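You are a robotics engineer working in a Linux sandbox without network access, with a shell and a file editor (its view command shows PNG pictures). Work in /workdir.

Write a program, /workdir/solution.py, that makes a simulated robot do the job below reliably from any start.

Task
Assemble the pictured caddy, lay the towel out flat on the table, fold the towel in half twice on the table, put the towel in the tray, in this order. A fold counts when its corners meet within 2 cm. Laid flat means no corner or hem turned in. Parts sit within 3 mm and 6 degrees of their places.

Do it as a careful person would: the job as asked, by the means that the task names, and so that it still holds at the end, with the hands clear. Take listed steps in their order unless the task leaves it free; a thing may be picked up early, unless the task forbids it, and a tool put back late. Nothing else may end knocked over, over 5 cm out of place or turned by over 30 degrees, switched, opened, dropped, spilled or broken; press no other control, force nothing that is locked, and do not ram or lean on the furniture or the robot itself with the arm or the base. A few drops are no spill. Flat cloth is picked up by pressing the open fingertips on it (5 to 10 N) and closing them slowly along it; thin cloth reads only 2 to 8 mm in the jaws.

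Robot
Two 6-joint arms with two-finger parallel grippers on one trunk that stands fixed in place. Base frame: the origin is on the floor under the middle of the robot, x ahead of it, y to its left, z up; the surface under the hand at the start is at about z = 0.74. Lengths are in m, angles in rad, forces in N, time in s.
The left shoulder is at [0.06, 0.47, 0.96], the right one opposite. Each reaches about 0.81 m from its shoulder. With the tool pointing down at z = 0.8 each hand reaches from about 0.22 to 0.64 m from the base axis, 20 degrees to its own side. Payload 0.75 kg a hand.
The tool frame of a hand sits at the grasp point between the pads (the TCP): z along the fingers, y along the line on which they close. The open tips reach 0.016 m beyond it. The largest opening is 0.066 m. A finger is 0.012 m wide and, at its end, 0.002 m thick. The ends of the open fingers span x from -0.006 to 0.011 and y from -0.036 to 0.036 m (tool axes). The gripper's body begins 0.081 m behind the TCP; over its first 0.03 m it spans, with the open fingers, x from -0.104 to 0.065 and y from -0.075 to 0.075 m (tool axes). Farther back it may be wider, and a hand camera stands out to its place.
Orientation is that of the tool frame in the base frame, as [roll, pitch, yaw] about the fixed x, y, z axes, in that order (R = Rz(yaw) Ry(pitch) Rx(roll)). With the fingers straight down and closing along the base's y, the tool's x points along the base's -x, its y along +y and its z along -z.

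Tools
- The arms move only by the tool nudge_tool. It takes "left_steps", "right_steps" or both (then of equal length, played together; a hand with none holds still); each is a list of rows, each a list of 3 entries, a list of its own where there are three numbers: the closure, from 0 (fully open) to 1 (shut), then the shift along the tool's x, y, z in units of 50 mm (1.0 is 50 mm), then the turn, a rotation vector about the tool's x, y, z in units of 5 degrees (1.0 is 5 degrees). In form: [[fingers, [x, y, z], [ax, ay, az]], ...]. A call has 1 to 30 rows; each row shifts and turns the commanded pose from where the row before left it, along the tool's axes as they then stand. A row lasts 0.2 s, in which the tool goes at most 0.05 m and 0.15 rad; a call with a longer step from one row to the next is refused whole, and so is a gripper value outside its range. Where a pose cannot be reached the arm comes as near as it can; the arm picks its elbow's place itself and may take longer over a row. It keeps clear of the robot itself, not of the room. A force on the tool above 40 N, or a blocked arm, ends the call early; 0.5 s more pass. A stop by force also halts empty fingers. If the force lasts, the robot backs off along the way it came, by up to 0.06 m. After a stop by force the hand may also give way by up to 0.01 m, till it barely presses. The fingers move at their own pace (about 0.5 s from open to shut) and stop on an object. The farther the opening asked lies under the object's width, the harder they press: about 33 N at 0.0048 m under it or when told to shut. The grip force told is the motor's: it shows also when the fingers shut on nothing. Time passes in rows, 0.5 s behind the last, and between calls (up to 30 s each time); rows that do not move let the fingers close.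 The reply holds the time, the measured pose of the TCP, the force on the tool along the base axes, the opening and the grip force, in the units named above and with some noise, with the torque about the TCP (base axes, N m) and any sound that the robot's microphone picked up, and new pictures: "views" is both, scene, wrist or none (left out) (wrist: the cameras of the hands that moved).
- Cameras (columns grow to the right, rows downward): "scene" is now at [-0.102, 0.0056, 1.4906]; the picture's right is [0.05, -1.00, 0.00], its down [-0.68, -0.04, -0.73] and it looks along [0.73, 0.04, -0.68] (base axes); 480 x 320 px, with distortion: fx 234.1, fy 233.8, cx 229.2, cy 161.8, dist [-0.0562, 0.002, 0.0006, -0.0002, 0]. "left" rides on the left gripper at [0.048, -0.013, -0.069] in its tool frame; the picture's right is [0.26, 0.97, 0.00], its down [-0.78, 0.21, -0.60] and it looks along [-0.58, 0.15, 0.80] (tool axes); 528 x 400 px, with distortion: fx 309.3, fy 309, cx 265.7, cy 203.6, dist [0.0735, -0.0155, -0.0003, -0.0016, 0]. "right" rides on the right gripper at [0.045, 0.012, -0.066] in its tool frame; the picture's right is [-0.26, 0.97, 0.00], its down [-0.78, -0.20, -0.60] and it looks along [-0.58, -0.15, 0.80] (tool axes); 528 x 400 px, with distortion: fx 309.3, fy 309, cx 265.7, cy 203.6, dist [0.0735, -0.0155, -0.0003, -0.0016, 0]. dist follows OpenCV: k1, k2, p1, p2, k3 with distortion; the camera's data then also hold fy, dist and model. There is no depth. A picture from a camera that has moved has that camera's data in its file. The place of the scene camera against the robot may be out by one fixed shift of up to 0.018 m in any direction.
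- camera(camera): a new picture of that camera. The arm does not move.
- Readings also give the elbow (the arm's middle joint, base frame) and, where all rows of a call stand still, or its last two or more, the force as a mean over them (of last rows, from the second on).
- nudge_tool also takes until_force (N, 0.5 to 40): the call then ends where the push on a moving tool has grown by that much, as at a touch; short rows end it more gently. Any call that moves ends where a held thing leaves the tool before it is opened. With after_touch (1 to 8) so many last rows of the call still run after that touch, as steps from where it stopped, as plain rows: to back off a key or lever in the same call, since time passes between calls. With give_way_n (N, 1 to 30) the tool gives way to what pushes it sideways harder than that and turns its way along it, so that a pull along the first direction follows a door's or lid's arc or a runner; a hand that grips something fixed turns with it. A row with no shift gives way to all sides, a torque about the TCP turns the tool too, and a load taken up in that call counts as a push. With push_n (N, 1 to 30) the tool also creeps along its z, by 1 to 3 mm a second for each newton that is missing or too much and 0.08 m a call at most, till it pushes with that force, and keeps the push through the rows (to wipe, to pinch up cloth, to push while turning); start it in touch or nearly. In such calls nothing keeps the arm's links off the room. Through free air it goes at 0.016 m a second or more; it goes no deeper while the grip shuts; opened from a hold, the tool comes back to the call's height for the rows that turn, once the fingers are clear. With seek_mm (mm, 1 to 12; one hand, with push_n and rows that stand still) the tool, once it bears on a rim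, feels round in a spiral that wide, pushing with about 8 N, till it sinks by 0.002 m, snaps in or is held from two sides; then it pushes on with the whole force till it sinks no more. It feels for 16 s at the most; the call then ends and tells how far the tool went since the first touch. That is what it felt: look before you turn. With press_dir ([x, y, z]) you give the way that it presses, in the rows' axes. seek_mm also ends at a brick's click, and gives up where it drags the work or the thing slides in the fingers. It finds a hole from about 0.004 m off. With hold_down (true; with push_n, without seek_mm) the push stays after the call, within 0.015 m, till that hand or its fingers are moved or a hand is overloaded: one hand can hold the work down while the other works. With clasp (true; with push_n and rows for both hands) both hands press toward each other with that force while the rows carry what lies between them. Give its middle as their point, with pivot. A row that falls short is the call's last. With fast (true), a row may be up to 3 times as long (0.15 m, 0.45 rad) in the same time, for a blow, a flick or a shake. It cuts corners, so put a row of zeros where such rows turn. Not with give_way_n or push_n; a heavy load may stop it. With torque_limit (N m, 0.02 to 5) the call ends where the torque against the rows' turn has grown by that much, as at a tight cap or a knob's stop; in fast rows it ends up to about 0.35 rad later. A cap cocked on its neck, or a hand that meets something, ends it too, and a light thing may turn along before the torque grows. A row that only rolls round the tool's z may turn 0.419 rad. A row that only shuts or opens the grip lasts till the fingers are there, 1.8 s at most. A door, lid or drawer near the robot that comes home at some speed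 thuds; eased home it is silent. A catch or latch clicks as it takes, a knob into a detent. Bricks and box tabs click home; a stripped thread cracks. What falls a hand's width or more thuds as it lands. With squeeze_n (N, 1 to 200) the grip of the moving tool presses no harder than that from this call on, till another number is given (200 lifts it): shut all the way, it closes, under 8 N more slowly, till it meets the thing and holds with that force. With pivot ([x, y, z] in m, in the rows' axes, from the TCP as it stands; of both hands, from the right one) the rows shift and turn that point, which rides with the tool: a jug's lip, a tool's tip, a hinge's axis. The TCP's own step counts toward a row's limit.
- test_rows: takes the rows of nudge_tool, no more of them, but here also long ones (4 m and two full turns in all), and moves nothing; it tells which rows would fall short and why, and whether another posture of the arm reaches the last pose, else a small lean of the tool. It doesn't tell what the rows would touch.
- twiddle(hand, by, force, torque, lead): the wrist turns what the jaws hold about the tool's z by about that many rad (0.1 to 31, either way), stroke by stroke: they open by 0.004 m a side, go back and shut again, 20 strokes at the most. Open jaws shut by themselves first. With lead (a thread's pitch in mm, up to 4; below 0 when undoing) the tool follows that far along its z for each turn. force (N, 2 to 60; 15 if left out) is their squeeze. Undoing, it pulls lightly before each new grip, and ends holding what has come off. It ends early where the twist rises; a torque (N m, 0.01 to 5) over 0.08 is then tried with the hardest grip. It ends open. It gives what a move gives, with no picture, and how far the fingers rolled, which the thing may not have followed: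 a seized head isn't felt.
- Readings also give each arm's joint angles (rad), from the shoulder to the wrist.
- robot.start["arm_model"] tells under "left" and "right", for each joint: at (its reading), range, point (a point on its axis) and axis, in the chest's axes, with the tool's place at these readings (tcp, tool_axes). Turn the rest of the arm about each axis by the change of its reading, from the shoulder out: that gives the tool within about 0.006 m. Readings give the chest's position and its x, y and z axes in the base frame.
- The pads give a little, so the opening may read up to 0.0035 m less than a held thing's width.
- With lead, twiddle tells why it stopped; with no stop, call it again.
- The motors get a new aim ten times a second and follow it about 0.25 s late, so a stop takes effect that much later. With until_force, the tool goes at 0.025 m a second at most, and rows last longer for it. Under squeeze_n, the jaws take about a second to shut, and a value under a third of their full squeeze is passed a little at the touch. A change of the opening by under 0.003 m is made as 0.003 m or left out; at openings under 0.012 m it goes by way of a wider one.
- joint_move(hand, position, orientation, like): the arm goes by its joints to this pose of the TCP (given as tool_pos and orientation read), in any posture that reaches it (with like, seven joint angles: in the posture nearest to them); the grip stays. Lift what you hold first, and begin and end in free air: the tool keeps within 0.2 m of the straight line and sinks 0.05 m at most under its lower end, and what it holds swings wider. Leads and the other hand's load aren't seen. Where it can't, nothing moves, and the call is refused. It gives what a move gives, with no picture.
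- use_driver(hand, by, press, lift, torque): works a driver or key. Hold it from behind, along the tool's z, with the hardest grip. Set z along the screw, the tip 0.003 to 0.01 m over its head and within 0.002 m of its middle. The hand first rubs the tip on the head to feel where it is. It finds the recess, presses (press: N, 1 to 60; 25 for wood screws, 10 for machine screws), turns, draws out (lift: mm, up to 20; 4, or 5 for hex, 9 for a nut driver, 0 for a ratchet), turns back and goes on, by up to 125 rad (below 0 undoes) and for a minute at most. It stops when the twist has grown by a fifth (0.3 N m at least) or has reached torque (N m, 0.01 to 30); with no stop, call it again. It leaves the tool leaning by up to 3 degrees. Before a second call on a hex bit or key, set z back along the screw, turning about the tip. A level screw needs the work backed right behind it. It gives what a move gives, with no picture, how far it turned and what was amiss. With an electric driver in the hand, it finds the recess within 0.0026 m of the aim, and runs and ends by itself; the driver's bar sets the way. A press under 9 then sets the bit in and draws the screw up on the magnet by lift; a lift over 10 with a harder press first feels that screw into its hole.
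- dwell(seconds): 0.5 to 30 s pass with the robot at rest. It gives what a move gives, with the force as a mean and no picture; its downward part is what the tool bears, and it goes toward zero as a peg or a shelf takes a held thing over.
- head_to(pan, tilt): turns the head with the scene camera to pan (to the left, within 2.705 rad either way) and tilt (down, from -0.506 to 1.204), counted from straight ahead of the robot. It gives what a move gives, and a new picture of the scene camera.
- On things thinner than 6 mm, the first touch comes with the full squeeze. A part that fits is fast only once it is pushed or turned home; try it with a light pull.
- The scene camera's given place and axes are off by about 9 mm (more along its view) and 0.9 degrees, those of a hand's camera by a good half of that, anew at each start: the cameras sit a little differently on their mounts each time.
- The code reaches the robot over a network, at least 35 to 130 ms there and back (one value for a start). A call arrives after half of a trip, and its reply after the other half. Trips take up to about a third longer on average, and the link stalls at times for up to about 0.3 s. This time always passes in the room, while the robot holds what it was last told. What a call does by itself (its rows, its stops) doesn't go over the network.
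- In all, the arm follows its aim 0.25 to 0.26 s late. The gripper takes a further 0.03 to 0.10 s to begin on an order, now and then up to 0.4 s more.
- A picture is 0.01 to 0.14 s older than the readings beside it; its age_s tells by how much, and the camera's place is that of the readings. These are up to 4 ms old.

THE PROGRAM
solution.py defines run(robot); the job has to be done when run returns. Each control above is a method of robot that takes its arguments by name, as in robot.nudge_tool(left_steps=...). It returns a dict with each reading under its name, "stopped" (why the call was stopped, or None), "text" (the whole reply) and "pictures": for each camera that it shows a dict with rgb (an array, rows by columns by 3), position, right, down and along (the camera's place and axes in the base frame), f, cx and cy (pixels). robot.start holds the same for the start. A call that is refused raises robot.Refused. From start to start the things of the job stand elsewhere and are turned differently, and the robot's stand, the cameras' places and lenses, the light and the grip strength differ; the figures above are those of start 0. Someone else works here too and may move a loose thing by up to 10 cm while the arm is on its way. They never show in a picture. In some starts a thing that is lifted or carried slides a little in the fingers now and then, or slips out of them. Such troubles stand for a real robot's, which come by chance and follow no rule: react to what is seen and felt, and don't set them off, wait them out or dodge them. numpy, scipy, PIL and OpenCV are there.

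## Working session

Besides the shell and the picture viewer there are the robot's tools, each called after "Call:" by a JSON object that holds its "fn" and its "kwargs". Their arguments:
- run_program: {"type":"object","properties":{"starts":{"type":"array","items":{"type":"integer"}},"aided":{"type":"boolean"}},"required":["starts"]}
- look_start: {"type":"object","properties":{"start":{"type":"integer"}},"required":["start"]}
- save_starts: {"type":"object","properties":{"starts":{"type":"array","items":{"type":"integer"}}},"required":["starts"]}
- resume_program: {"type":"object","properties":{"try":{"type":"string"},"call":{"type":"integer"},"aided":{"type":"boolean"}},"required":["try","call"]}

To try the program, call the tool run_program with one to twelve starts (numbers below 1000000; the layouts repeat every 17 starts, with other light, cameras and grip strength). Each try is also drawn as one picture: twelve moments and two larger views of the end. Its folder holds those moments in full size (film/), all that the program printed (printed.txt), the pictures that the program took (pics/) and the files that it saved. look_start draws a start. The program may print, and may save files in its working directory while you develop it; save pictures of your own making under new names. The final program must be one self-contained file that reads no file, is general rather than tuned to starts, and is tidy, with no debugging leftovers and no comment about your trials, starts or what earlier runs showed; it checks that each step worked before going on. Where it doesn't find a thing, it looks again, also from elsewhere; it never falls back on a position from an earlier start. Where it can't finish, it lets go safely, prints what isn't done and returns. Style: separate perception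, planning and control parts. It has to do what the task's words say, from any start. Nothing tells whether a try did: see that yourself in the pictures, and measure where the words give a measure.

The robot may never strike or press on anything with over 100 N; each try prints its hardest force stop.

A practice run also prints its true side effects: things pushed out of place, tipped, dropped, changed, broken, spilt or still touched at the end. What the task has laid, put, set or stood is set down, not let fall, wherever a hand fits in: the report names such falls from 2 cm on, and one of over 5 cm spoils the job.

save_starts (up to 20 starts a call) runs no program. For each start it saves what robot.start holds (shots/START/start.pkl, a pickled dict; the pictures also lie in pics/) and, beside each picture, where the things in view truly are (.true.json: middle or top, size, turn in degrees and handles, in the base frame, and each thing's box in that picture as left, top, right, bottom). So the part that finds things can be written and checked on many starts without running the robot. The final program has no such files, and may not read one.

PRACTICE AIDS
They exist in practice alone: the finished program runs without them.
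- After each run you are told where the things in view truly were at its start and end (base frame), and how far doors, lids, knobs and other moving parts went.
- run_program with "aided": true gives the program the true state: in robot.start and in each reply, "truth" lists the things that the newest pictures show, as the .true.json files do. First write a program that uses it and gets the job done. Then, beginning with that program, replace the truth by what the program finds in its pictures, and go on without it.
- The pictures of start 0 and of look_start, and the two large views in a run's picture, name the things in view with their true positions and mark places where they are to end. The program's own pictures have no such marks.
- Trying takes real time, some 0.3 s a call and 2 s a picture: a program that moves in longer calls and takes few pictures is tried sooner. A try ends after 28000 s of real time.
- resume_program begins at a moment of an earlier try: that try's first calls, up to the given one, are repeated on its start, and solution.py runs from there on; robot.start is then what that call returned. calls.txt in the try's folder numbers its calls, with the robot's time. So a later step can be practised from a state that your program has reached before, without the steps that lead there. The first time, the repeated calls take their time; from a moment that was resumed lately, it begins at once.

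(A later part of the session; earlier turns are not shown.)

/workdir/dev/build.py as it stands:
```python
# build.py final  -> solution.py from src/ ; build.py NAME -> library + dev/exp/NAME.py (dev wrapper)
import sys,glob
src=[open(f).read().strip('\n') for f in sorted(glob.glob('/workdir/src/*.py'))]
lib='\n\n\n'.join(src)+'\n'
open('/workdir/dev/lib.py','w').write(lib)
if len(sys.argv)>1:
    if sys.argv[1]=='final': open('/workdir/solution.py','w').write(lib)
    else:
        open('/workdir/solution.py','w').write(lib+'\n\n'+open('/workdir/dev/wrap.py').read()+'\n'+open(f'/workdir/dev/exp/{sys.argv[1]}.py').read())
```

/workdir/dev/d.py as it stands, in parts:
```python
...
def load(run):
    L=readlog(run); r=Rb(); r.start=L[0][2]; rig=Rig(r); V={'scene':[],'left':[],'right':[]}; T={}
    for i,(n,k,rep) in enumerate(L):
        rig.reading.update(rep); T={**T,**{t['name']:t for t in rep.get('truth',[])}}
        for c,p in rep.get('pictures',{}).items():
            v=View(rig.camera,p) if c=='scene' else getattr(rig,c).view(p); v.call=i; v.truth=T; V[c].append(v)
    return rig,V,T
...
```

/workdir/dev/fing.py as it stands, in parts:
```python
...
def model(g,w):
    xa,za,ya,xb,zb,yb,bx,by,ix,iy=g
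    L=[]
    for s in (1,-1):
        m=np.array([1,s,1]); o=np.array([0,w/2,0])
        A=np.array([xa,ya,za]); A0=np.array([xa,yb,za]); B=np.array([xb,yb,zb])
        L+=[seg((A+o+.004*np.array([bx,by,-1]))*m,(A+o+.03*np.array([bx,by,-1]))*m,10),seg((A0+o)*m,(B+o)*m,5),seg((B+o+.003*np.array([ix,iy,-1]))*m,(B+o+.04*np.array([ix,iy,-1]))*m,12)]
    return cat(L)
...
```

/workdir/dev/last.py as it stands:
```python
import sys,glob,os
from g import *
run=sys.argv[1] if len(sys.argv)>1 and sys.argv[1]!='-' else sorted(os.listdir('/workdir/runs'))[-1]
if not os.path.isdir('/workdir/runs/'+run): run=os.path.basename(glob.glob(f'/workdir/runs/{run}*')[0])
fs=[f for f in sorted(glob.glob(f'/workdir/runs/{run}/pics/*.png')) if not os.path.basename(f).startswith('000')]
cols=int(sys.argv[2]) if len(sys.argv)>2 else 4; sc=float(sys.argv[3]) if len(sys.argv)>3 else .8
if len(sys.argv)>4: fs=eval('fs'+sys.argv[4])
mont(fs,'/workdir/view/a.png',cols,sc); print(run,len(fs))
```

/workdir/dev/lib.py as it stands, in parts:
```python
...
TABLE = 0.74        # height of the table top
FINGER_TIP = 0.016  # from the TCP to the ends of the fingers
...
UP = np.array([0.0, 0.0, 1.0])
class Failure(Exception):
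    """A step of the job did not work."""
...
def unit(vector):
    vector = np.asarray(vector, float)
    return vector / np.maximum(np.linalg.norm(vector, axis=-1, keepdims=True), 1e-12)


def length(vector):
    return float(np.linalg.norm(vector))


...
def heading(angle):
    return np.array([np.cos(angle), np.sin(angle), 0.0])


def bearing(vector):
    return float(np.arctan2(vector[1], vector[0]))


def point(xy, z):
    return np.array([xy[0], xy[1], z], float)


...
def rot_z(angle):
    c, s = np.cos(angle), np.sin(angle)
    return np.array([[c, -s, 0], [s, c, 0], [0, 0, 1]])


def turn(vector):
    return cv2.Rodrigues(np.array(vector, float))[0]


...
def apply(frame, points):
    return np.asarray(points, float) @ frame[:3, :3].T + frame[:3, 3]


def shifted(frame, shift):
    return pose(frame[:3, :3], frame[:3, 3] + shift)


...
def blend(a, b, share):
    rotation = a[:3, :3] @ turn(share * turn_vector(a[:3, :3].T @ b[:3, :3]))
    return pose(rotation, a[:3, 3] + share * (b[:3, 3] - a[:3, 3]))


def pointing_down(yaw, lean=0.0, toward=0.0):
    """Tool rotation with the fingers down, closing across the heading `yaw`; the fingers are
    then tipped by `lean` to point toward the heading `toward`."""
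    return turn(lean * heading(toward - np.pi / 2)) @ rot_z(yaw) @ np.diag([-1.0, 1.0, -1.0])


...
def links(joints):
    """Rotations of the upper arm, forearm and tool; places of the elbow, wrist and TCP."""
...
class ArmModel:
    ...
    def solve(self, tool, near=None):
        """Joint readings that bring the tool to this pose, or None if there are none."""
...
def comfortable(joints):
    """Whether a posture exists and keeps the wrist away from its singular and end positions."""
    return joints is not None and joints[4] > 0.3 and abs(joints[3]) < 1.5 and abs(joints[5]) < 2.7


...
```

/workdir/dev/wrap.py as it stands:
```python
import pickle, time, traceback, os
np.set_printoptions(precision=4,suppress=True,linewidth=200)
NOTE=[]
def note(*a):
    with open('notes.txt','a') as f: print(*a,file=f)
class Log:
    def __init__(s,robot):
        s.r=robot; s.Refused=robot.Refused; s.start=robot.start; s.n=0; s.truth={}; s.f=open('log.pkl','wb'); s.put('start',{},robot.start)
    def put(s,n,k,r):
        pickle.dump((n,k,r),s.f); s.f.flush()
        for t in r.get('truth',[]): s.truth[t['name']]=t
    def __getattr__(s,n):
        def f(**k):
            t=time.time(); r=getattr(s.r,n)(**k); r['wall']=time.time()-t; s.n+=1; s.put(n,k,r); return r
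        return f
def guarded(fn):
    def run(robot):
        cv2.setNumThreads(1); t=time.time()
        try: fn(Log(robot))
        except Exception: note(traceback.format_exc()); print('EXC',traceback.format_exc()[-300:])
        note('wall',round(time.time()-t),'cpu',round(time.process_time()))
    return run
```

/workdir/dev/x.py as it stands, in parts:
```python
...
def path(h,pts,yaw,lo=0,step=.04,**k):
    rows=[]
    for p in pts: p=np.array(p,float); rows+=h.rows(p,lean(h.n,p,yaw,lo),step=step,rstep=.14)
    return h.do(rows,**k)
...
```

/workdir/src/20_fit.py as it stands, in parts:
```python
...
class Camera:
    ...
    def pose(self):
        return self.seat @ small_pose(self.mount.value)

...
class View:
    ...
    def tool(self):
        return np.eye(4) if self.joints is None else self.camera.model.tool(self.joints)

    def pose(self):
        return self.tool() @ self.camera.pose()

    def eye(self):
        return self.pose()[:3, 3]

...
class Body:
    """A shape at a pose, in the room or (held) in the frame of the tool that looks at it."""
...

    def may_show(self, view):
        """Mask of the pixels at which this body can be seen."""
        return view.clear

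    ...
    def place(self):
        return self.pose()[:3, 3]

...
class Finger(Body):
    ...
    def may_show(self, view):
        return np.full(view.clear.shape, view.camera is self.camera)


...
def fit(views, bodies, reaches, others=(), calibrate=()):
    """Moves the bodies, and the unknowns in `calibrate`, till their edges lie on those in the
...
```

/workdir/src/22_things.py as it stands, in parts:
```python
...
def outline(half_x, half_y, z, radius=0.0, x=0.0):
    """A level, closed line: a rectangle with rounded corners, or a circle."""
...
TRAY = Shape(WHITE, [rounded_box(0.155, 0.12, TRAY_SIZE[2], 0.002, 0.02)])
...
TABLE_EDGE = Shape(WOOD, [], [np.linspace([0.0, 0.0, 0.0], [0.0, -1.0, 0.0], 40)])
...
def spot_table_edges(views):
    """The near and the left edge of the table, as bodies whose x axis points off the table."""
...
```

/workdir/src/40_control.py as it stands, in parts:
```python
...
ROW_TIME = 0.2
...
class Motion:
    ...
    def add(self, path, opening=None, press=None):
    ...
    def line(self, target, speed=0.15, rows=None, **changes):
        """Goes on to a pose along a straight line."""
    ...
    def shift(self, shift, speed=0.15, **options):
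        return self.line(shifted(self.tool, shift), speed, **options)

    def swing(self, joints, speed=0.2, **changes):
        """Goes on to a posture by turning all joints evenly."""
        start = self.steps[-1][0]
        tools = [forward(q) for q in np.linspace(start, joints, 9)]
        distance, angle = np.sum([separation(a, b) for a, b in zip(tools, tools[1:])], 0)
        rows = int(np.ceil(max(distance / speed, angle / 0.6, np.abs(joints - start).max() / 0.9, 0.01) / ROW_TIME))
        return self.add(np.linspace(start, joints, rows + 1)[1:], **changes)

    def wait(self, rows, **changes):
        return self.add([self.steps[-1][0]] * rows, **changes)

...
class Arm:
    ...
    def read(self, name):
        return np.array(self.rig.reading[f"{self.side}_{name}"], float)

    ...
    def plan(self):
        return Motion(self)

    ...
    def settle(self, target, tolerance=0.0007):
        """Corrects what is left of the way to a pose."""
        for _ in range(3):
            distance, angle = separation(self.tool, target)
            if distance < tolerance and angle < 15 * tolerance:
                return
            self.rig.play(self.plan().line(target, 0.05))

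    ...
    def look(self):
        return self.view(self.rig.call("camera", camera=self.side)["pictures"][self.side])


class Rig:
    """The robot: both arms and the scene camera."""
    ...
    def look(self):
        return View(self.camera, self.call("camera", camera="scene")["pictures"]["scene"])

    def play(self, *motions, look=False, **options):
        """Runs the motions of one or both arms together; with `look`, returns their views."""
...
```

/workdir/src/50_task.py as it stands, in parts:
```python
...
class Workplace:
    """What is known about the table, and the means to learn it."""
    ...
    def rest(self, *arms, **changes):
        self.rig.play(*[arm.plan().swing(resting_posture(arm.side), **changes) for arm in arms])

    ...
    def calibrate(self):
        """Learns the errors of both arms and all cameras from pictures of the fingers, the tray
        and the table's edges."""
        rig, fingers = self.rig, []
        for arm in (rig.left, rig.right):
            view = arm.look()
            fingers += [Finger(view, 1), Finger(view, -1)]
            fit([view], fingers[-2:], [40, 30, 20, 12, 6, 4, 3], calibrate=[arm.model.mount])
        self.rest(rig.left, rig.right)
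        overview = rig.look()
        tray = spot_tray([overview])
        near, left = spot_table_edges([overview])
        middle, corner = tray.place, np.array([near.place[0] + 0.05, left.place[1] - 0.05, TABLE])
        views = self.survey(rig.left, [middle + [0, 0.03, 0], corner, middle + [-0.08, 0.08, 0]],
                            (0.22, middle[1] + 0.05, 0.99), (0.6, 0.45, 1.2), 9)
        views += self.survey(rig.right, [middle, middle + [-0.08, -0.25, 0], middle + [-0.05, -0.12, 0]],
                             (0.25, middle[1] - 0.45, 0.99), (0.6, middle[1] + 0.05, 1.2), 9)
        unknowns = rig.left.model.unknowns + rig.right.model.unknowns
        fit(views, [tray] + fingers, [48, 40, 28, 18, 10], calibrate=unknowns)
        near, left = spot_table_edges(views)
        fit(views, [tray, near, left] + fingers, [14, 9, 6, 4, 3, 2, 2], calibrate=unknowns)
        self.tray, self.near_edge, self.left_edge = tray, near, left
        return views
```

```bash
cd /workdir/src; python3 - <<'E'
s=open('50_task.py').read()
a=s.index("        unknowns = rig.left"); 
s=s[:a]+'''        models = rig.left.model, rig.right.model
        unknowns = [unknown for model in models for unknown in model.unknowns]
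        fit(views, [tray], [48, 40, 28], calibrate=[u for model in models for u in (model.offsets, model.stand)])
        fit(views, [tray] + fingers, [18, 10, 6], calibrate=unknowns)
        near, left = spot_table_edges(views)
        fit(views, [tray, near, left] + fingers, [14, 9, 6, 4, 3, 2, 2], calibrate=unknowns)
        fit([overview], [tray.fixed(), left.fixed()], [12, 8, 5], calibrate=[rig.camera.mount])
        fit([overview], [tray.fixed(), left.fixed(), near.fixed()], [3, 2, 2], calibrate=[rig.camera.mount])
        self.tray, self.near_edge, self.left_edge = tray, near, left
        return views
'''
open('50_task.py','w').write(s)
s=open('20_fit.py').read()
s=s.replace("    def may_show(self, view):\n        \"\"\"Mask","    def fixed(self):\n        return Body(self.shape, self.pose(), (1e-6,) * 6)\n\n    def may_show(self, view):\n        \"\"\"Mask")
open('20_fit.py','w').write(s)
E
cat >> /workdir/dev/wrap.py <<'E'
def setup(robot,rest=True):
    rig=Rig(robot); w=Workplace(rig); key='/workdir/dev/cache/%s.pkl'%os.getcwd().split('start')[-1]
    U=rig.left.model.unknowns+rig.right.model.unknowns+[rig.camera.mount]
    if os.path.exists(key):
        vals,poses,w.toMine=pickle.load(open(key,'rb'))
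        for u,v in zip(U,vals): u.value[:]=v
        w.tray,w.near_edge,w.left_edge=[Body(s,p) for s,p in zip((TRAY,TABLE_EDGE,TABLE_EDGE),poses)]
        if rest: w.rest(rig.left,rig.right)
    else:
        w.calibrate(); B=(w.tray,w.near_edge,w.left_edge); note('cal',[round(b.support,2) for b in B])
        R=rot_z(w.near_edge.yaw-np.pi); w.toMine=np.eye(4)
        if 'tray' in robot.truth: w.toMine=pose(R,w.tray.place-R@point(robot.truth['tray']['centre'],TABLE))
        pickle.dump(([u.value for u in U],[b.pose() for b in B],w.toMine),open(key,'wb'))
    return rig,w
def corners(w,tag=''):
    w.rig.look(); t=w.rig.robot.truth['towel']; c=apply(w.toMine,t['own_corners'])
    note(tag,'#',w.rig.robot.n,'t',w.rig.reading['t'],'corners',c.round(3).tolist(),'open',t.get('lies_open'),'top',t['top_z'],'sides',np.linalg.norm(c-np.roll(c,-1,0),axis=1).round(3))
    return c
E
mkdir -p /workdir/dev/cache; cat > /workdir/dev/tw.py <<'E'
TIPS=np.array([[-0.003,0,FINGER_TIP],[0.009,0,FINGER_TIP]])
def tip_pose(xy,R,z=TABLE):
    t=TIPS@R.T; return pose(R,point(np.array(xy[:2])-t.mean(0)[:2],z-t[:,2].min()))
def tip(arm): return apply(arm.tool,TIPS).mean(0)
def pinch_pose(arm,xy,axis,near=None,leans=(0,.1,.2,.3,.4,.5,.6,.7,.8),z=TABLE):
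    best=None
    for lean in leans:
        for yaw in (axis+np.pi/2,axis-np.pi/2):
            for tw in (yaw,yaw+np.pi):
                T=tip_pose(xy,pointing_down(yaw,lean,tw),z); q=arm.model.solve(T); q2=arm.model.solve(shifted(T,.07*UP))
                if comfortable(q) and comfortable(q2):
                    c=lean+.15*abs(q[5])+8*max(0,length(links(q)[1][1])-.575)
                    if best is None or c<best[0]: best=(c,T)
    if best is None: raise Failure(f'no pinch pose {xy} {axis}')
    return best[1]
def goto(arm,T,m=None,speed=.2,**k):
    q=arm.model.solve(T)
    if q is None: raise Failure(f'unreachable {T[:3,3]}')
    return (m or arm.plan()).swing(q,speed,**k)
def pinch(jobs,op=.03,press=7,n=5,lift=.03,tag=''):
    rig=jobs[0][0].rig
    rig.play(*[goto(a,shifted(T,.07*UP),opening=op).line(shifted(T,.012*UP),.1) for a,T in jobs])
    for a,T in jobs:
        e=(a.tool[:3,3]-T[:3,3]-.012*UP)*1000; a.settle(shifted(T,.012*UP),.0015); note(' hover err',e.round(1),((a.tool[:3,3]-T[:3,3]-.012*UP)*1000).round(1),a.read('ft_force'))
    rig.play(*[a.plan().line(T,.03).wait(2,press=press) for a,T in jobs])
    for a,T in jobs: note(' down',((a.tool[:3,3]-T[:3,3])*1000).round(1),a.read('ft_force'))
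    rig.play(*[a.plan().wait(n,opening=0).wait(2) for a,T in jobs])
    for a,T in jobs: note(' shut',((a.tool[:3,3]-T[:3,3])*1000).round(1),a.read('ft_force'),a.width)
    rig.play(*[a.plan().wait(1,press=0).shift(lift*UP,.1) for a,T in jobs],look=True)
    for a,T in jobs: note(tag,a.side,'width',a.width,'tip',tip(a))
    return all(a.width>.0006 for a,T in jobs)
def carry_pose(arm,p,ref,lo=0.,stretch=.585):
    # fingertip at p, yaw like ref (a rotation), leaning outward as much as needed
    yaw=bearing(-ref[:3,0]+0*UP) if False else bearing(ref[:3,1])-np.pi/2; rad=bearing(np.array(p)-arm.model.shoulder[:3,3])
    for st in (stretch,.6):
      for lean in np.arange(lo,1.9,.05):
        R=pointing_down(yaw,lean,rad); T=pose(R,np.array(p)-R@TIPS.mean(0)); q=arm.model.solve(T)
        if q is not None and length(links(q)[1][1])<st and q[4]>.25: return T
    raise Failure(f'no carry pose {arm.side} {p}')
def carry(arm,pts,ref,speed=.15,rows=None,lo=0.,m=None):
    m=m or arm.plan()
    for i,p in enumerate(pts):
        p0=apply(m.tool,TIPS).mean(0); n=rows[i] if rows else max(1,int(np.ceil(length(p-p0)/speed/ROW_TIME)))
        T0=m.tool; T1=carry_pose(arm,p,ref,lo); path=[m.steps[-1][0]]
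        for s in np.linspace(0,1,n+1)[1:]:
            R=blend(T0,T1,s)[:3,:3]; pp=p0+s*(np.array(p)-p0); q=None
            for extra in np.arange(0,1,.04):
                R2=turn(extra*heading(bearing(pp-arm.model.shoulder[:3,3])-np.pi/2))@R; q=arm.model.solve(pose(R2,pp-R2@TIPS.mean(0)),path[-1])
                if q is not None: break
            if q is None: raise Failure(f'carry {arm.side} {pp}')
            path.append(q)
        m.add(path[1:])
    return m
def carry2(L,R,pl,pr,refl,refr,speed=.15,lo=(0,0)):
    a=[tip(L)]+list(pl); b=[tip(R)]+list(pr)
    rows=[max(2,int(np.ceil(max(length(np.array(a[i+1])-a[i]),length(np.array(b[i+1])-b[i]))/speed/ROW_TIME))) for i in range(len(pl))]
    L.rig.play(carry(L,pl,refl,rows=rows,lo=lo[0]),carry(R,pr,refr,rows=rows,lo=lo[1]))
def free_right(w):
    return apply(w.tray.pose(),outline(.155,.12,0))[:,1].max()+.015
E
cd /workdir/dev; python3 - <<'E'
s=open('build.py').read()
s=s.replace("+'\\n'+open(f'/workdir/dev/exp","+'\\n'+open('/workdir/dev/tw.py').read()+'\\n'+open(f'/workdir/dev/exp")
open('build.py','w').write(s)
E
cat > exp/t1.py <<'E'
@guarded
def run(robot):
    rig,w=setup(robot); L,R=rig.left,rig.right; y0=free_right(w); xn=w.near_edge.place[0]
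    c=corners(w,'start'); mid=apply(w.toMine,robot.truth['towel']['centre'])
    k=max(range(4),key=lambda i:length((c[i]-mid)[:2])-10*(c[i,2]-.741)); d=unit(point(mid-c[k],0)); note('corner',k)
    for op,inset in ((.03,.012),(.045,.02),(.045,.035)):
        TL=pinch_pose(L,c[k]+d*inset,bearing(d))
        if pinch([(L,TL)],op,tag=f'A {op} {inset}'): break
        c=corners(w,'miss')
    c=corners(w,'lifted')
    p=np.array([xn+.07,y0+.08,TABLE]); top=p+[0,0,.56]
    rig.play(carry(L,[tip(L)+[0,0,.15],top],TL).wait(5)); c=corners(w,'hung'); o=(k+2)%4
    h=tip(L)[2]-c[o,2]
    rig.play(carry(L,[p+[0,0,h+.01],p+[.12,.03,h-.05],p+[.26,.08,h-.18]],TL,.12)); c=corners(w,'trail')
    d=unit(point(tip(L)-c[o],0))
    for op,inset in ((.03,.012),(.045,.02),(.045,.035)):
        TR=pinch_pose(R,c[o]+d*inset,bearing(d))
        if pinch([(R,TR)],op,tag=f'C {op} {inset}'): break
        c=corners(w,'miss')
    c=corners(w,'both')
    ym=y0+.22; D=.515/2
    ref=pose(pointing_down(np.pi/2)) 
    carry2(L,R,[[.42,ym+.1,1.12],[xn+.03,ym+D,1.04]],[[.34,ym-D,1.0],[xn+.03,ym-D,1.04]],TL,TR); c=corners(w,'stretched'); note(L.read('ft_force'),R.read('ft_force'),L.width,R.width)
    carry2(L,R,[[xn+.03,ym+D,1.0],[xn+.16,ym+D,.94],[xn+.33,ym+D,.80]],[[xn+.03,ym-D,1.0],[xn+.16,ym-D,.94],[xn+.33,ym-D,.80]],TL,TR); c=corners(w,'laid'); note(L.width,R.width)
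E
python3 build.py t1
```

```text
(no output)
```

Call:
{"fn": "run_program", "kwargs": {"starts": [0,3,8,13], "aided": true}}

```text
start 0: the program ran to its end; ended at 194 s after 76 calls; force stops 0; side effects: tea towel is still touched; picture: runs/009_start0/film.png
truly, at the start (base frame, m): sink caddy middle [0.32, -0.445, 0.751], turned -92.0 degrees; soap grid middle [0.445, -0.431, 0.758], turned -84.0 degrees; brush cup middle [0.457, -0.567, 0.773], turned 96.0 degrees; olive soap middle [0.575, -0.41, 0.76], turned -93.0 degrees; pot brush middle [0.642, -0.639, 0.756], turned 52.0 degrees; towel middle [0.507, 0.237, 0.761], its own corners [[0.552, 0.225, 0.741], [0.433, 0.115, 0.752], [0.53, 0.194, 0.797], [0.53, 0.418, 0.741]], 25% lying open; table top [0.645, -0.41, 0.74], turned 90.0 degrees; towel tray top [0.474, -0.194, 0.744], turned -96.0 degrees; tray middle [0.474, -0.194, 0.754], turned -96.0 degrees; yellow soap board middle [0.496, -0.469, 0.744], turned -84.0 degrees
truly, at the end (base frame, m): sink caddy middle [0.32, -0.445, 0.751], turned -92.0 degrees; soap grid middle [0.445, -0.431, 0.758], turned -84.0 degrees; brush cup middle [0.457, -0.567, 0.773], turned 96.0 degrees; olive soap middle [0.575, -0.41, 0.76], turned -93.0 degrees; towel middle [0.413, 0.35, 0.758], its own corners [[0.394, 0.318, 0.741], [0.345, 0.113, 0.741], [0.308, 0.427, 0.743], [0.586, 0.44, 0.773]], 41% lying open; towel tray top [0.474, -0.194, 0.744], turned -96.0 degrees; tray middle [0.474, -0.194, 0.754], turned -96.0 degrees; caddy leaflet middle [0.801, -0.294, 0.873], turned -101.0 degrees; yellow soap board middle [0.496, -0.469, 0.744], turned -84.0 degrees

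start 3: the program ran to its end; ended at 144 s after 57 calls; force stops 0; side effects: none; picture: runs/009_start3/film.png
truly, at the start (base frame, m): sink caddy middle [0.319, -0.424, 0.751], turned -62.0 degrees; soap grid middle [0.44, -0.306, 0.758], turned 89.0 degrees; brush cup middle [0.454, -0.474, 0.77], turned -71.0 degrees; olive soap middle [0.566, -0.333, 0.76], turned -179.0 degrees; pot brush middle [0.552, -0.405, 0.79], turned 113.0 degrees; towel middle [0.513, 0.357, 0.765], its own corners [[0.578, 0.318, 0.742], [0.455, 0.25, 0.769], [0.497, 0.309, 0.809], [0.583, 0.545, 0.741]], 24% lying open; table top [0.645, -0.31, 0.74], turned 90.0 degrees; towel tray top [0.469, -0.088, 0.744], turned -106.0 degrees; tray middle [0.469, -0.088, 0.754], turned -106.0 degrees; yellow soap board middle [0.505, -0.365, 0.744], turned -90.0 degrees
truly, at the end (base frame, m): sink caddy middle [0.319, -0.424, 0.751], turned -62.0 degrees; soap grid middle [0.44, -0.306, 0.758], turned 89.0 degrees; brush cup middle [0.454, -0.474, 0.77], turned -71.0 degrees; olive soap middle [0.566, -0.333, 0.76], turned -179.0 degrees; pot brush middle [0.552, -0.405, 0.79], turned 113.0 degrees; towel middle [0.513, 0.357, 0.765], its own corners [[0.578, 0.318, 0.742], [0.455, 0.25, 0.769], [0.497, 0.309, 0.808], [0.583, 0.545, 0.741]], 24% lying open; table top [0.645, -0.31, 0.74], turned 90.0 degrees; towel tray top [0.469, -0.088, 0.744], turned -106.0 degrees
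EXC    TR=pinch_pose(R,c[o]+d*inset,bearing(d))
  File "solution.py", line 1036, in pinch_pose
    if best is None: raise Failure(f'no pinch pose {xy} {axis}')
                     ^^^^^^^^^^^^^^^^^^^^^^^^^^^^^^^^^^^^^^^^^^^
<run_path>.Failure: no pinch pose [0.4666 0.2543 0.769 ] -0.030220973808756522

start 8: the program ran to its end; ended at 140 s after 55 calls; force stops 0; side effects: none; picture: runs/009_start8/film.png
truly, at the start (base frame, m): sink caddy middle [0.325, -0.493, 0.751], turned -61.0 degrees; soap grid middle [0.505, -0.4, 0.758], turned -91.0 degrees; brush cup middle [0.461, -0.481, 0.773], turned -91.0 degrees; olive soap middle [0.598, -0.413, 0.76], turned -176.0 degrees; pot brush middle [0.555, -0.483, 0.79], turned -91.0 degrees; towel middle [0.501, 0.326, 0.759], its own corners [[0.527, 0.235, 0.741], [0.399, 0.288, 0.774], [0.463, 0.361, 0.747], [0.683, 0.432, 0.741]], 28% lying open; table top [0.645, -0.36, 0.74], turned 90.0 degrees; towel tray top [0.476, -0.14, 0.744], turned -80.0 degrees; tray middle [0.476, -0.14, 0.754], turned -80.0 degrees; yellow soap board middle [0.509, -0.424, 0.744], turned -91.0 degrees
truly, at the end (base frame, m): sink caddy middle [0.325, -0.493, 0.751], turned -61.0 degrees; soap grid middle [0.505, -0.4, 0.758], turned -91.0 degrees; brush cup middle [0.461, -0.481, 0.773], turned -91.0 degrees; olive soap middle [0.598, -0.413, 0.76], turned -176.0 degrees; pot brush middle [0.555, -0.483, 0.79], turned -91.0 degrees; towel middle [0.501, 0.326, 0.759], its own corners [[0.527, 0.235, 0.741], [0.399, 0.288, 0.774], [0.463, 0.361, 0.747], [0.684, 0.432, 0.741]], 28% lying open; table top [0.645, -0.36, 0.74], turned 90.0 degrees; towel tray top [0.476, -0.14, 0.744], turned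 -80.0 degrees
EXC 
    TR=pinch_pose(R,c[o]+d*inset,bearing(d))
  File "solution.py", line 1036, in pinch_pose
    if best is None: raise Failure(f'no pinch pose {xy} {axis}')
                     ^^^^^^^^^^^^^^^^^^^^^^^^^^^^^^^^^^^^^^^^^^^
<run_path>.Failure: no pinch pose [0.4139 0.284  0.774 ] -0.5408178521801178

start 13: the program ran to its end; ended at 137 s after 55 calls; force stops 0; side effects: none; picture: runs/009_start13/film.png
truly, at the start (base frame, m): sink caddy middle [0.332, -0.456, 0.751], turned -70.0 degrees; soap grid middle [0.473, -0.431, 0.758], turned 79.0 degrees; brush cup middle [0.527, -0.546, 0.773], turned -25.0 degrees; olive soap middle [0.582, -0.452, 0.76], turned 143.0 degrees; pot brush middle [0.685, -0.537, 0.756], turned 92.0 degrees; towel middle [0.449, 0.305, 0.763], its own corners [[0.489, 0.223, 0.758], [0.385, 0.201, 0.744], [0.417, 0.342, 0.776], [0.572, 0.448, 0.741]], 25% lying open; table top [0.645, -0.41, 0.74], turned 90.0 degrees; towel tray top [0.465, -0.216, 0.744], turned -93.0 degrees; tray middle [0.465, -0.216, 0.754], turned -93.0 degrees; yellow soap board middle [0.505, -0.465, 0.744], turned -90.0 degrees; caddy leaflet middle [0.771, -0.287, 0.873], turned -81.0 degrees
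truly, at the end (base frame, m): sink caddy middle [0.332, -0.456, 0.751], turned -70.0 degrees; soap grid middle [0.473, -0.431, 0.758], turned 79.0 degrees; brush cup middle [0.527, -0.546, 0.773], turned -25.0 degrees; olive soap middle [0.582, -0.452, 0.76], turned 143.0 degrees; pot brush middle [0.685, -0.537, 0.756], turned 92.0 degrees; towel middle [0.449, 0.306, 0.762], its own corners [[0.49, 0.223, 0.757], [0.385, 0.201, 0.744], [0.418, 0.342, 0.778], [0.572, 0.447, 0.741]], 26% lying open; table top [0.645, -0.41, 0.74], turned 90.0 degrees; towel tray top [0.465, -0.216, 0.744], turned -93.0 degrees
EXC 
    TR=pinch_pose(R,c[o]+d*inset,bearing(d))
  File "solution.py", line 1036, in pinch_pose
    if best is None: raise Failure(f'no pinch pose {xy} {axis}')
                     ^^^^^^^^^^^^^^^^^^^^^^^^^^^^^^^^^^^^^^^^^^^
<run_path>.Failure: no pinch pose [0.3934 0.1942 0.744 ] -0.5464713808179766
```

```bash
cd /workdir/runs; cut -c1-230 009_start0/notes.txt; head -22 009_start3/notes.txt | cut -c1-200; grep -h -A3 hover 009_start8/notes.txt 009_start13/notes.txt| cut -c1-150; cd ../dev; python3 last.py 009_start0 5 .7 '[21:]'
```

```text
cal [0.87, 0.99, 0.91]
start # 27 t 86.3 corners [[0.548, 0.221, 0.741], [0.428, 0.112, 0.752], [0.526, 0.19, 0.797], [0.526, 0.414, 0.741]] open 0.25 top 0.818 sides [0.162 0.133 0.231 0.194]
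corner 3
 hover err [0.3 0.9 2.1] [0.6 0.2 2.1] [-1.3 -0.2 -1.1]
 down [ 1.1 -0.1  3.7] [ 0.  -0.6  2.1]
 shut [0.5 0.3 2.7] [ 4.8 -0.8  0.9] 0.0
A 0.03 0.012 left width 0.0 tip [0.5248 0.4029 0.7724]
miss # 35 t 107.0 corners [[0.548, 0.221, 0.741], [0.428, 0.112, 0.752], [0.526, 0.19, 0.797], [0.532, 0.418, 0.741]] open 0.26 top 0.818 sides [0.162 0.133 0.235 0.198]
 hover err [0.5 0.9 1.9] [-0.3  0.1  1.4] [ 2.1 -0.2 -1.3]
 down [0.9 0.6 3.9] [-1.2 -0.5  2.9]
 shut [-0.3  1.   2.7] [ 5.9 -1.4  0.1] 0.0019
A 0.045 0.02 left width 0.0019 tip [0.5289 0.3998 0.7724]
lifted # 42 t 119.8 corners [[0.548, 0.222, 0.741], [0.428, 0.112, 0.752], [0.529, 0.193, 0.79], [0.528, 0.397, 0.758]] open 0.25 top 0.819 sides [0.163 0.135 0.206 0.177]
hung # 45 t 127.9 corners [[0.293, 0.033, 0.88], [0.336, -0.038, 0.791], [0.272, 0.003, 1.04], [0.325, 0.032, 1.285]] open 0.12 top 1.316 sides [0.122 0.26  0.252 0.406]
trail # 47 t 132.7 corners [[0.503, 0.168, 0.742], [0.385, -0.018, 0.745], [0.539, 0.082, 0.812], [0.586, 0.114, 1.057]] open 0.18 top 1.092 sides [0.221 0.196 0.252 0.33 ]
 hover err [ 1.4 -0.6  5.7] [0.3 0.6 2.3] [11.5 12.6 -1.5]
 down [1.2 1.4 7. ] [3.7 4.  2.1]
 shut [-0.2  0.   4.7] [ 7.3 10.1 -0.4] 0.0
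C 0.03 0.012 right width 0.0 tip [ 0.3956 -0.0101  0.7744]
miss # 55 t 150.7 corners [[0.503, 0.168, 0.742], [0.385, -0.018, 0.745], [0.528, 0.081, 0.812], [0.585, 0.113, 1.057]] open 0.18 top 1.092 sides [0.221 0.187 0.254 0.33 ]
 hover err [1.6 0.8 5. ] [-1.2  0.3 -0.6] [10.5 13.1 -2.8]
 down [-0.6 -0.6  3.3] [-14.1 -19.    2.7]
 shut [-1.  -1.5  1.3] [-0.7 -0.8  0.6] 0.0
C 0.045 0.02 right width 0.0 tip [ 0.4002 -0.0092  0.7674]
miss # 63 t 169.0 corners [[0.503, 0.168, 0.743], [0.388, -0.017, 0.742], [0.528, 0.081, 0.813], [0.585, 0.113, 1.058]] open 0.18 top 1.092 sides [0.219 0.186 0.254 0.33 ]
 hover err [1.8 2.2 8.5] [0.4 1.  5.1] [-7.7 -8.8  1.1]
 down [0.4 0.4 2.9] [3.1 3.6 0.6]
 shut [-0.7 -0.7  0.6] [ 6.9 10.   2.4] 0.0
C 0.045 0.035 right width 0.0 tip [0.416  0.0014 0.7675]
miss # 71 t 183.6 corners [[0.505, 0.169, 0.743], [0.381, -0.026, 0.742], [0.529, 0.081, 0.813], [0.585, 0.113, 1.058]] open 0.18 top 1.093 sides [0.232 0.196 0.253 0.33 ]
both # 72 t 183.6 corners [[0.505, 0.169, 0.743], [0.381, -0.026, 0.742], [0.529, 0.081, 0.813], [0.585, 0.113, 1.058]] open 0.18 top 1.093 sides [0.232 0.196 0.253 0.33 ]
stretched # 74 t 188.6 corners [[0.386, 0.315, 0.741], [0.343, 0.109, 0.741], [0.193, 0.385, 0.797], [0.283, 0.438, 1.015]] open 0.31 top 1.051 sides [0.21  0.32  0.242 0.318]
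[-1.   0.4 -1.9] [-4.  -6.4 -5.9] 0.0019 0.0
laid # 76 t 193.2 corners [[0.39, 0.315, 0.741], [0.34, 0.11, 0.741], [0.304, 0.424, 0.743], [0.582, 0.436, 0.773]] open 0.41 top 0.816 sides [0.211 0.316 0.28  0.23 ]
0.0019 0.0
wall 541 cpu 6
cal [0.9, 0.97, 0.92]
start # 27 t 84.8 corners [[0.577, 0.324, 0.742], [0.455, 0.255, 0.769], [0.496, 0.314, 0.809], [0.58, 0.551, 0.741]] open 0.24 top 0.819 sides [0.143 0.083 0.26  0.227]
corner 3
 hover err [-0.   0.7  3.1] [1.  0.6 4.5] [ 0.8 -0.1 -0.8]
 down [0.6 0.4 4.7] [-7.8 -1.2  2.8]
 shut [-0.1  0.4  4.4] [-0.8 -1.2  0.2] 0.0
A 0.03 0.012 left width 0.0 tip [0.5763 0.5404 0.774 ]
miss # 35 t 103.9 corners [[0.577, 0.324, 0.742], [0.455, 0.255, 0.769], [0.496, 0.314, 0.808], [0.58, 0.551, 0.741]] open 0.24 top 0.819 sides [0.143 0.082 0.26  0.227]
 hover err [0.9 0.2 2. ] [ 0.2 -0.6  0.9] [10.6  2.9 -1.3]
 down [ 1.  -0.   5.7] [5.1 1.7 3.8]
 shut [ 0.5 -0.   5.3] [-0.2 -0.1  0.3] 0.0
A 0.045 0.02 left width 0.0 tip [0.5744 0.5316 0.7779]
miss # 43 t 117.7 corners [[0.577, 0.324, 0.742], [0.455, 0.255, 0.769], [0.496, 0.314, 0.808], [0.58, 0.551, 0.741]] open 0.24 top 0.819 sides [0.143 0.082 0.26  0.227]
 hover err [-0.5 -1.1  3.2] [-0.6  0.4  1.4] [ 8.7  1.  -1.6]
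 down [1.6 0.3 7.1] [4.3 0.6 3.4]
 shut [-0.3  0.   5.6] [-0.1 -0.5  0.3] 0.0
A 0.045 0.035 left width 0.0 tip [0.5682 0.5176 0.7762]
miss # 51 t 131.5 corners [[0.577, 0.324, 0.742], [0.455, 0.255, 0.769], [0.496, 0.314, 0.808], [0.58, 0.551, 0.741]] open 0.24 top 0.819 sides [0.143 0.082 0.26  0.227]
lifted # 52 t 131.5 corners [[0.577, 0.324, 0.742], [0.455, 0.255, 0.769], [0.496, 0.314, 0.808], [0.58, 0.551, 0.741]] open 0.24 top 0.819 sides [0.143 0.082 0.26  0.227]
hung # 55 t 139.6 corners [[0.577, 0.324, 0.742], [0.455, 0.255, 0.769], [0.496, 0.314, 0.808], [0.58, 0.551, 0.741]] open 0.24 top 0.819 sides [0.143 0.082 0.26  0.227]
trail # 57 t 144.1 corners [[0.577, 0.324, 0.742], [0.455, 0.255, 0.769], [0.496, 0.314, 0.808], [0.58, 0.551, 0.741]] open 0.24 top 0.819 sides [0.143 0.082 0.26  0.227]
Traceback (most recent call last):
A 0.03 0.012 left width 0.0 tip [0.6774 0.4295 0.7732]
--
 hover err [-0.4 -0.4  0.7] [-0.4 -0.4  0.7] [-3.2 -0.1 -1.2]
 down [ 1.8 -0.   5.5] [-9.5  0.   3.6]
 shut [0.3 0.4 3.6] [-10.4  -0.4   0.4] 0.0
A 0.045 0.02 left width 0.0 tip [0.6691 0.4262 0.7722]
--
 hover err [0.3 1.7 6.6] [-1.2  0.3 -0.2] [ 9.6  0.  -1. ]
 down [0.1 0.4 5.1] [ 7.  -0.3  3.2]
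 shut [-2.5  0.5  1.7] [12.8 -0.3  0.8] 0.0
A 0.045 0.035 left width 0.0 tip [0.6529 0.4173 0.769 ]
--
 hover err [-3.4  1.7  0.5] [1.1 0.4 3. ] [-0.3 -0.2 -0.6]
 down [1.3 0.2 4.5] [ 4.8 -0.2  2.7]
 shut [0.5 0.3 3.8] [ 0.3 -0.2 -0.3] 0.0
A 0.03 0.012 left width 0.0 tip [0.5641 0.438  0.7749]
--
 hover err [-2.   1.9  3.1] [0.2 0.7 3.3] [ 7.7 -0.9 -1.6]
 down [2.4 0.5 7.5] [ 2.8 -0.3  3.3]
 shut [-0.4  1.   4.8] [ 9.1 -0.4 -1.1] 0.0
A 0.045 0.02 left width 0.0 tip [0.5567 0.4332 0.7748]
--
 hover err [1.  2.4 2. ] [-0.1 -0.7  1.2] [-11.3   1.5   0.1]
 down [0.7 0.6 3.2] [-0.1 -0.9  2.9]
 shut [-0.2  0.9  2.6] [ 1.4 -0.8  0. ] 0.0
A 0.045 0.035 left width 0.0 tip [0.5481 0.4214 0.7715]
009_start0 16
```

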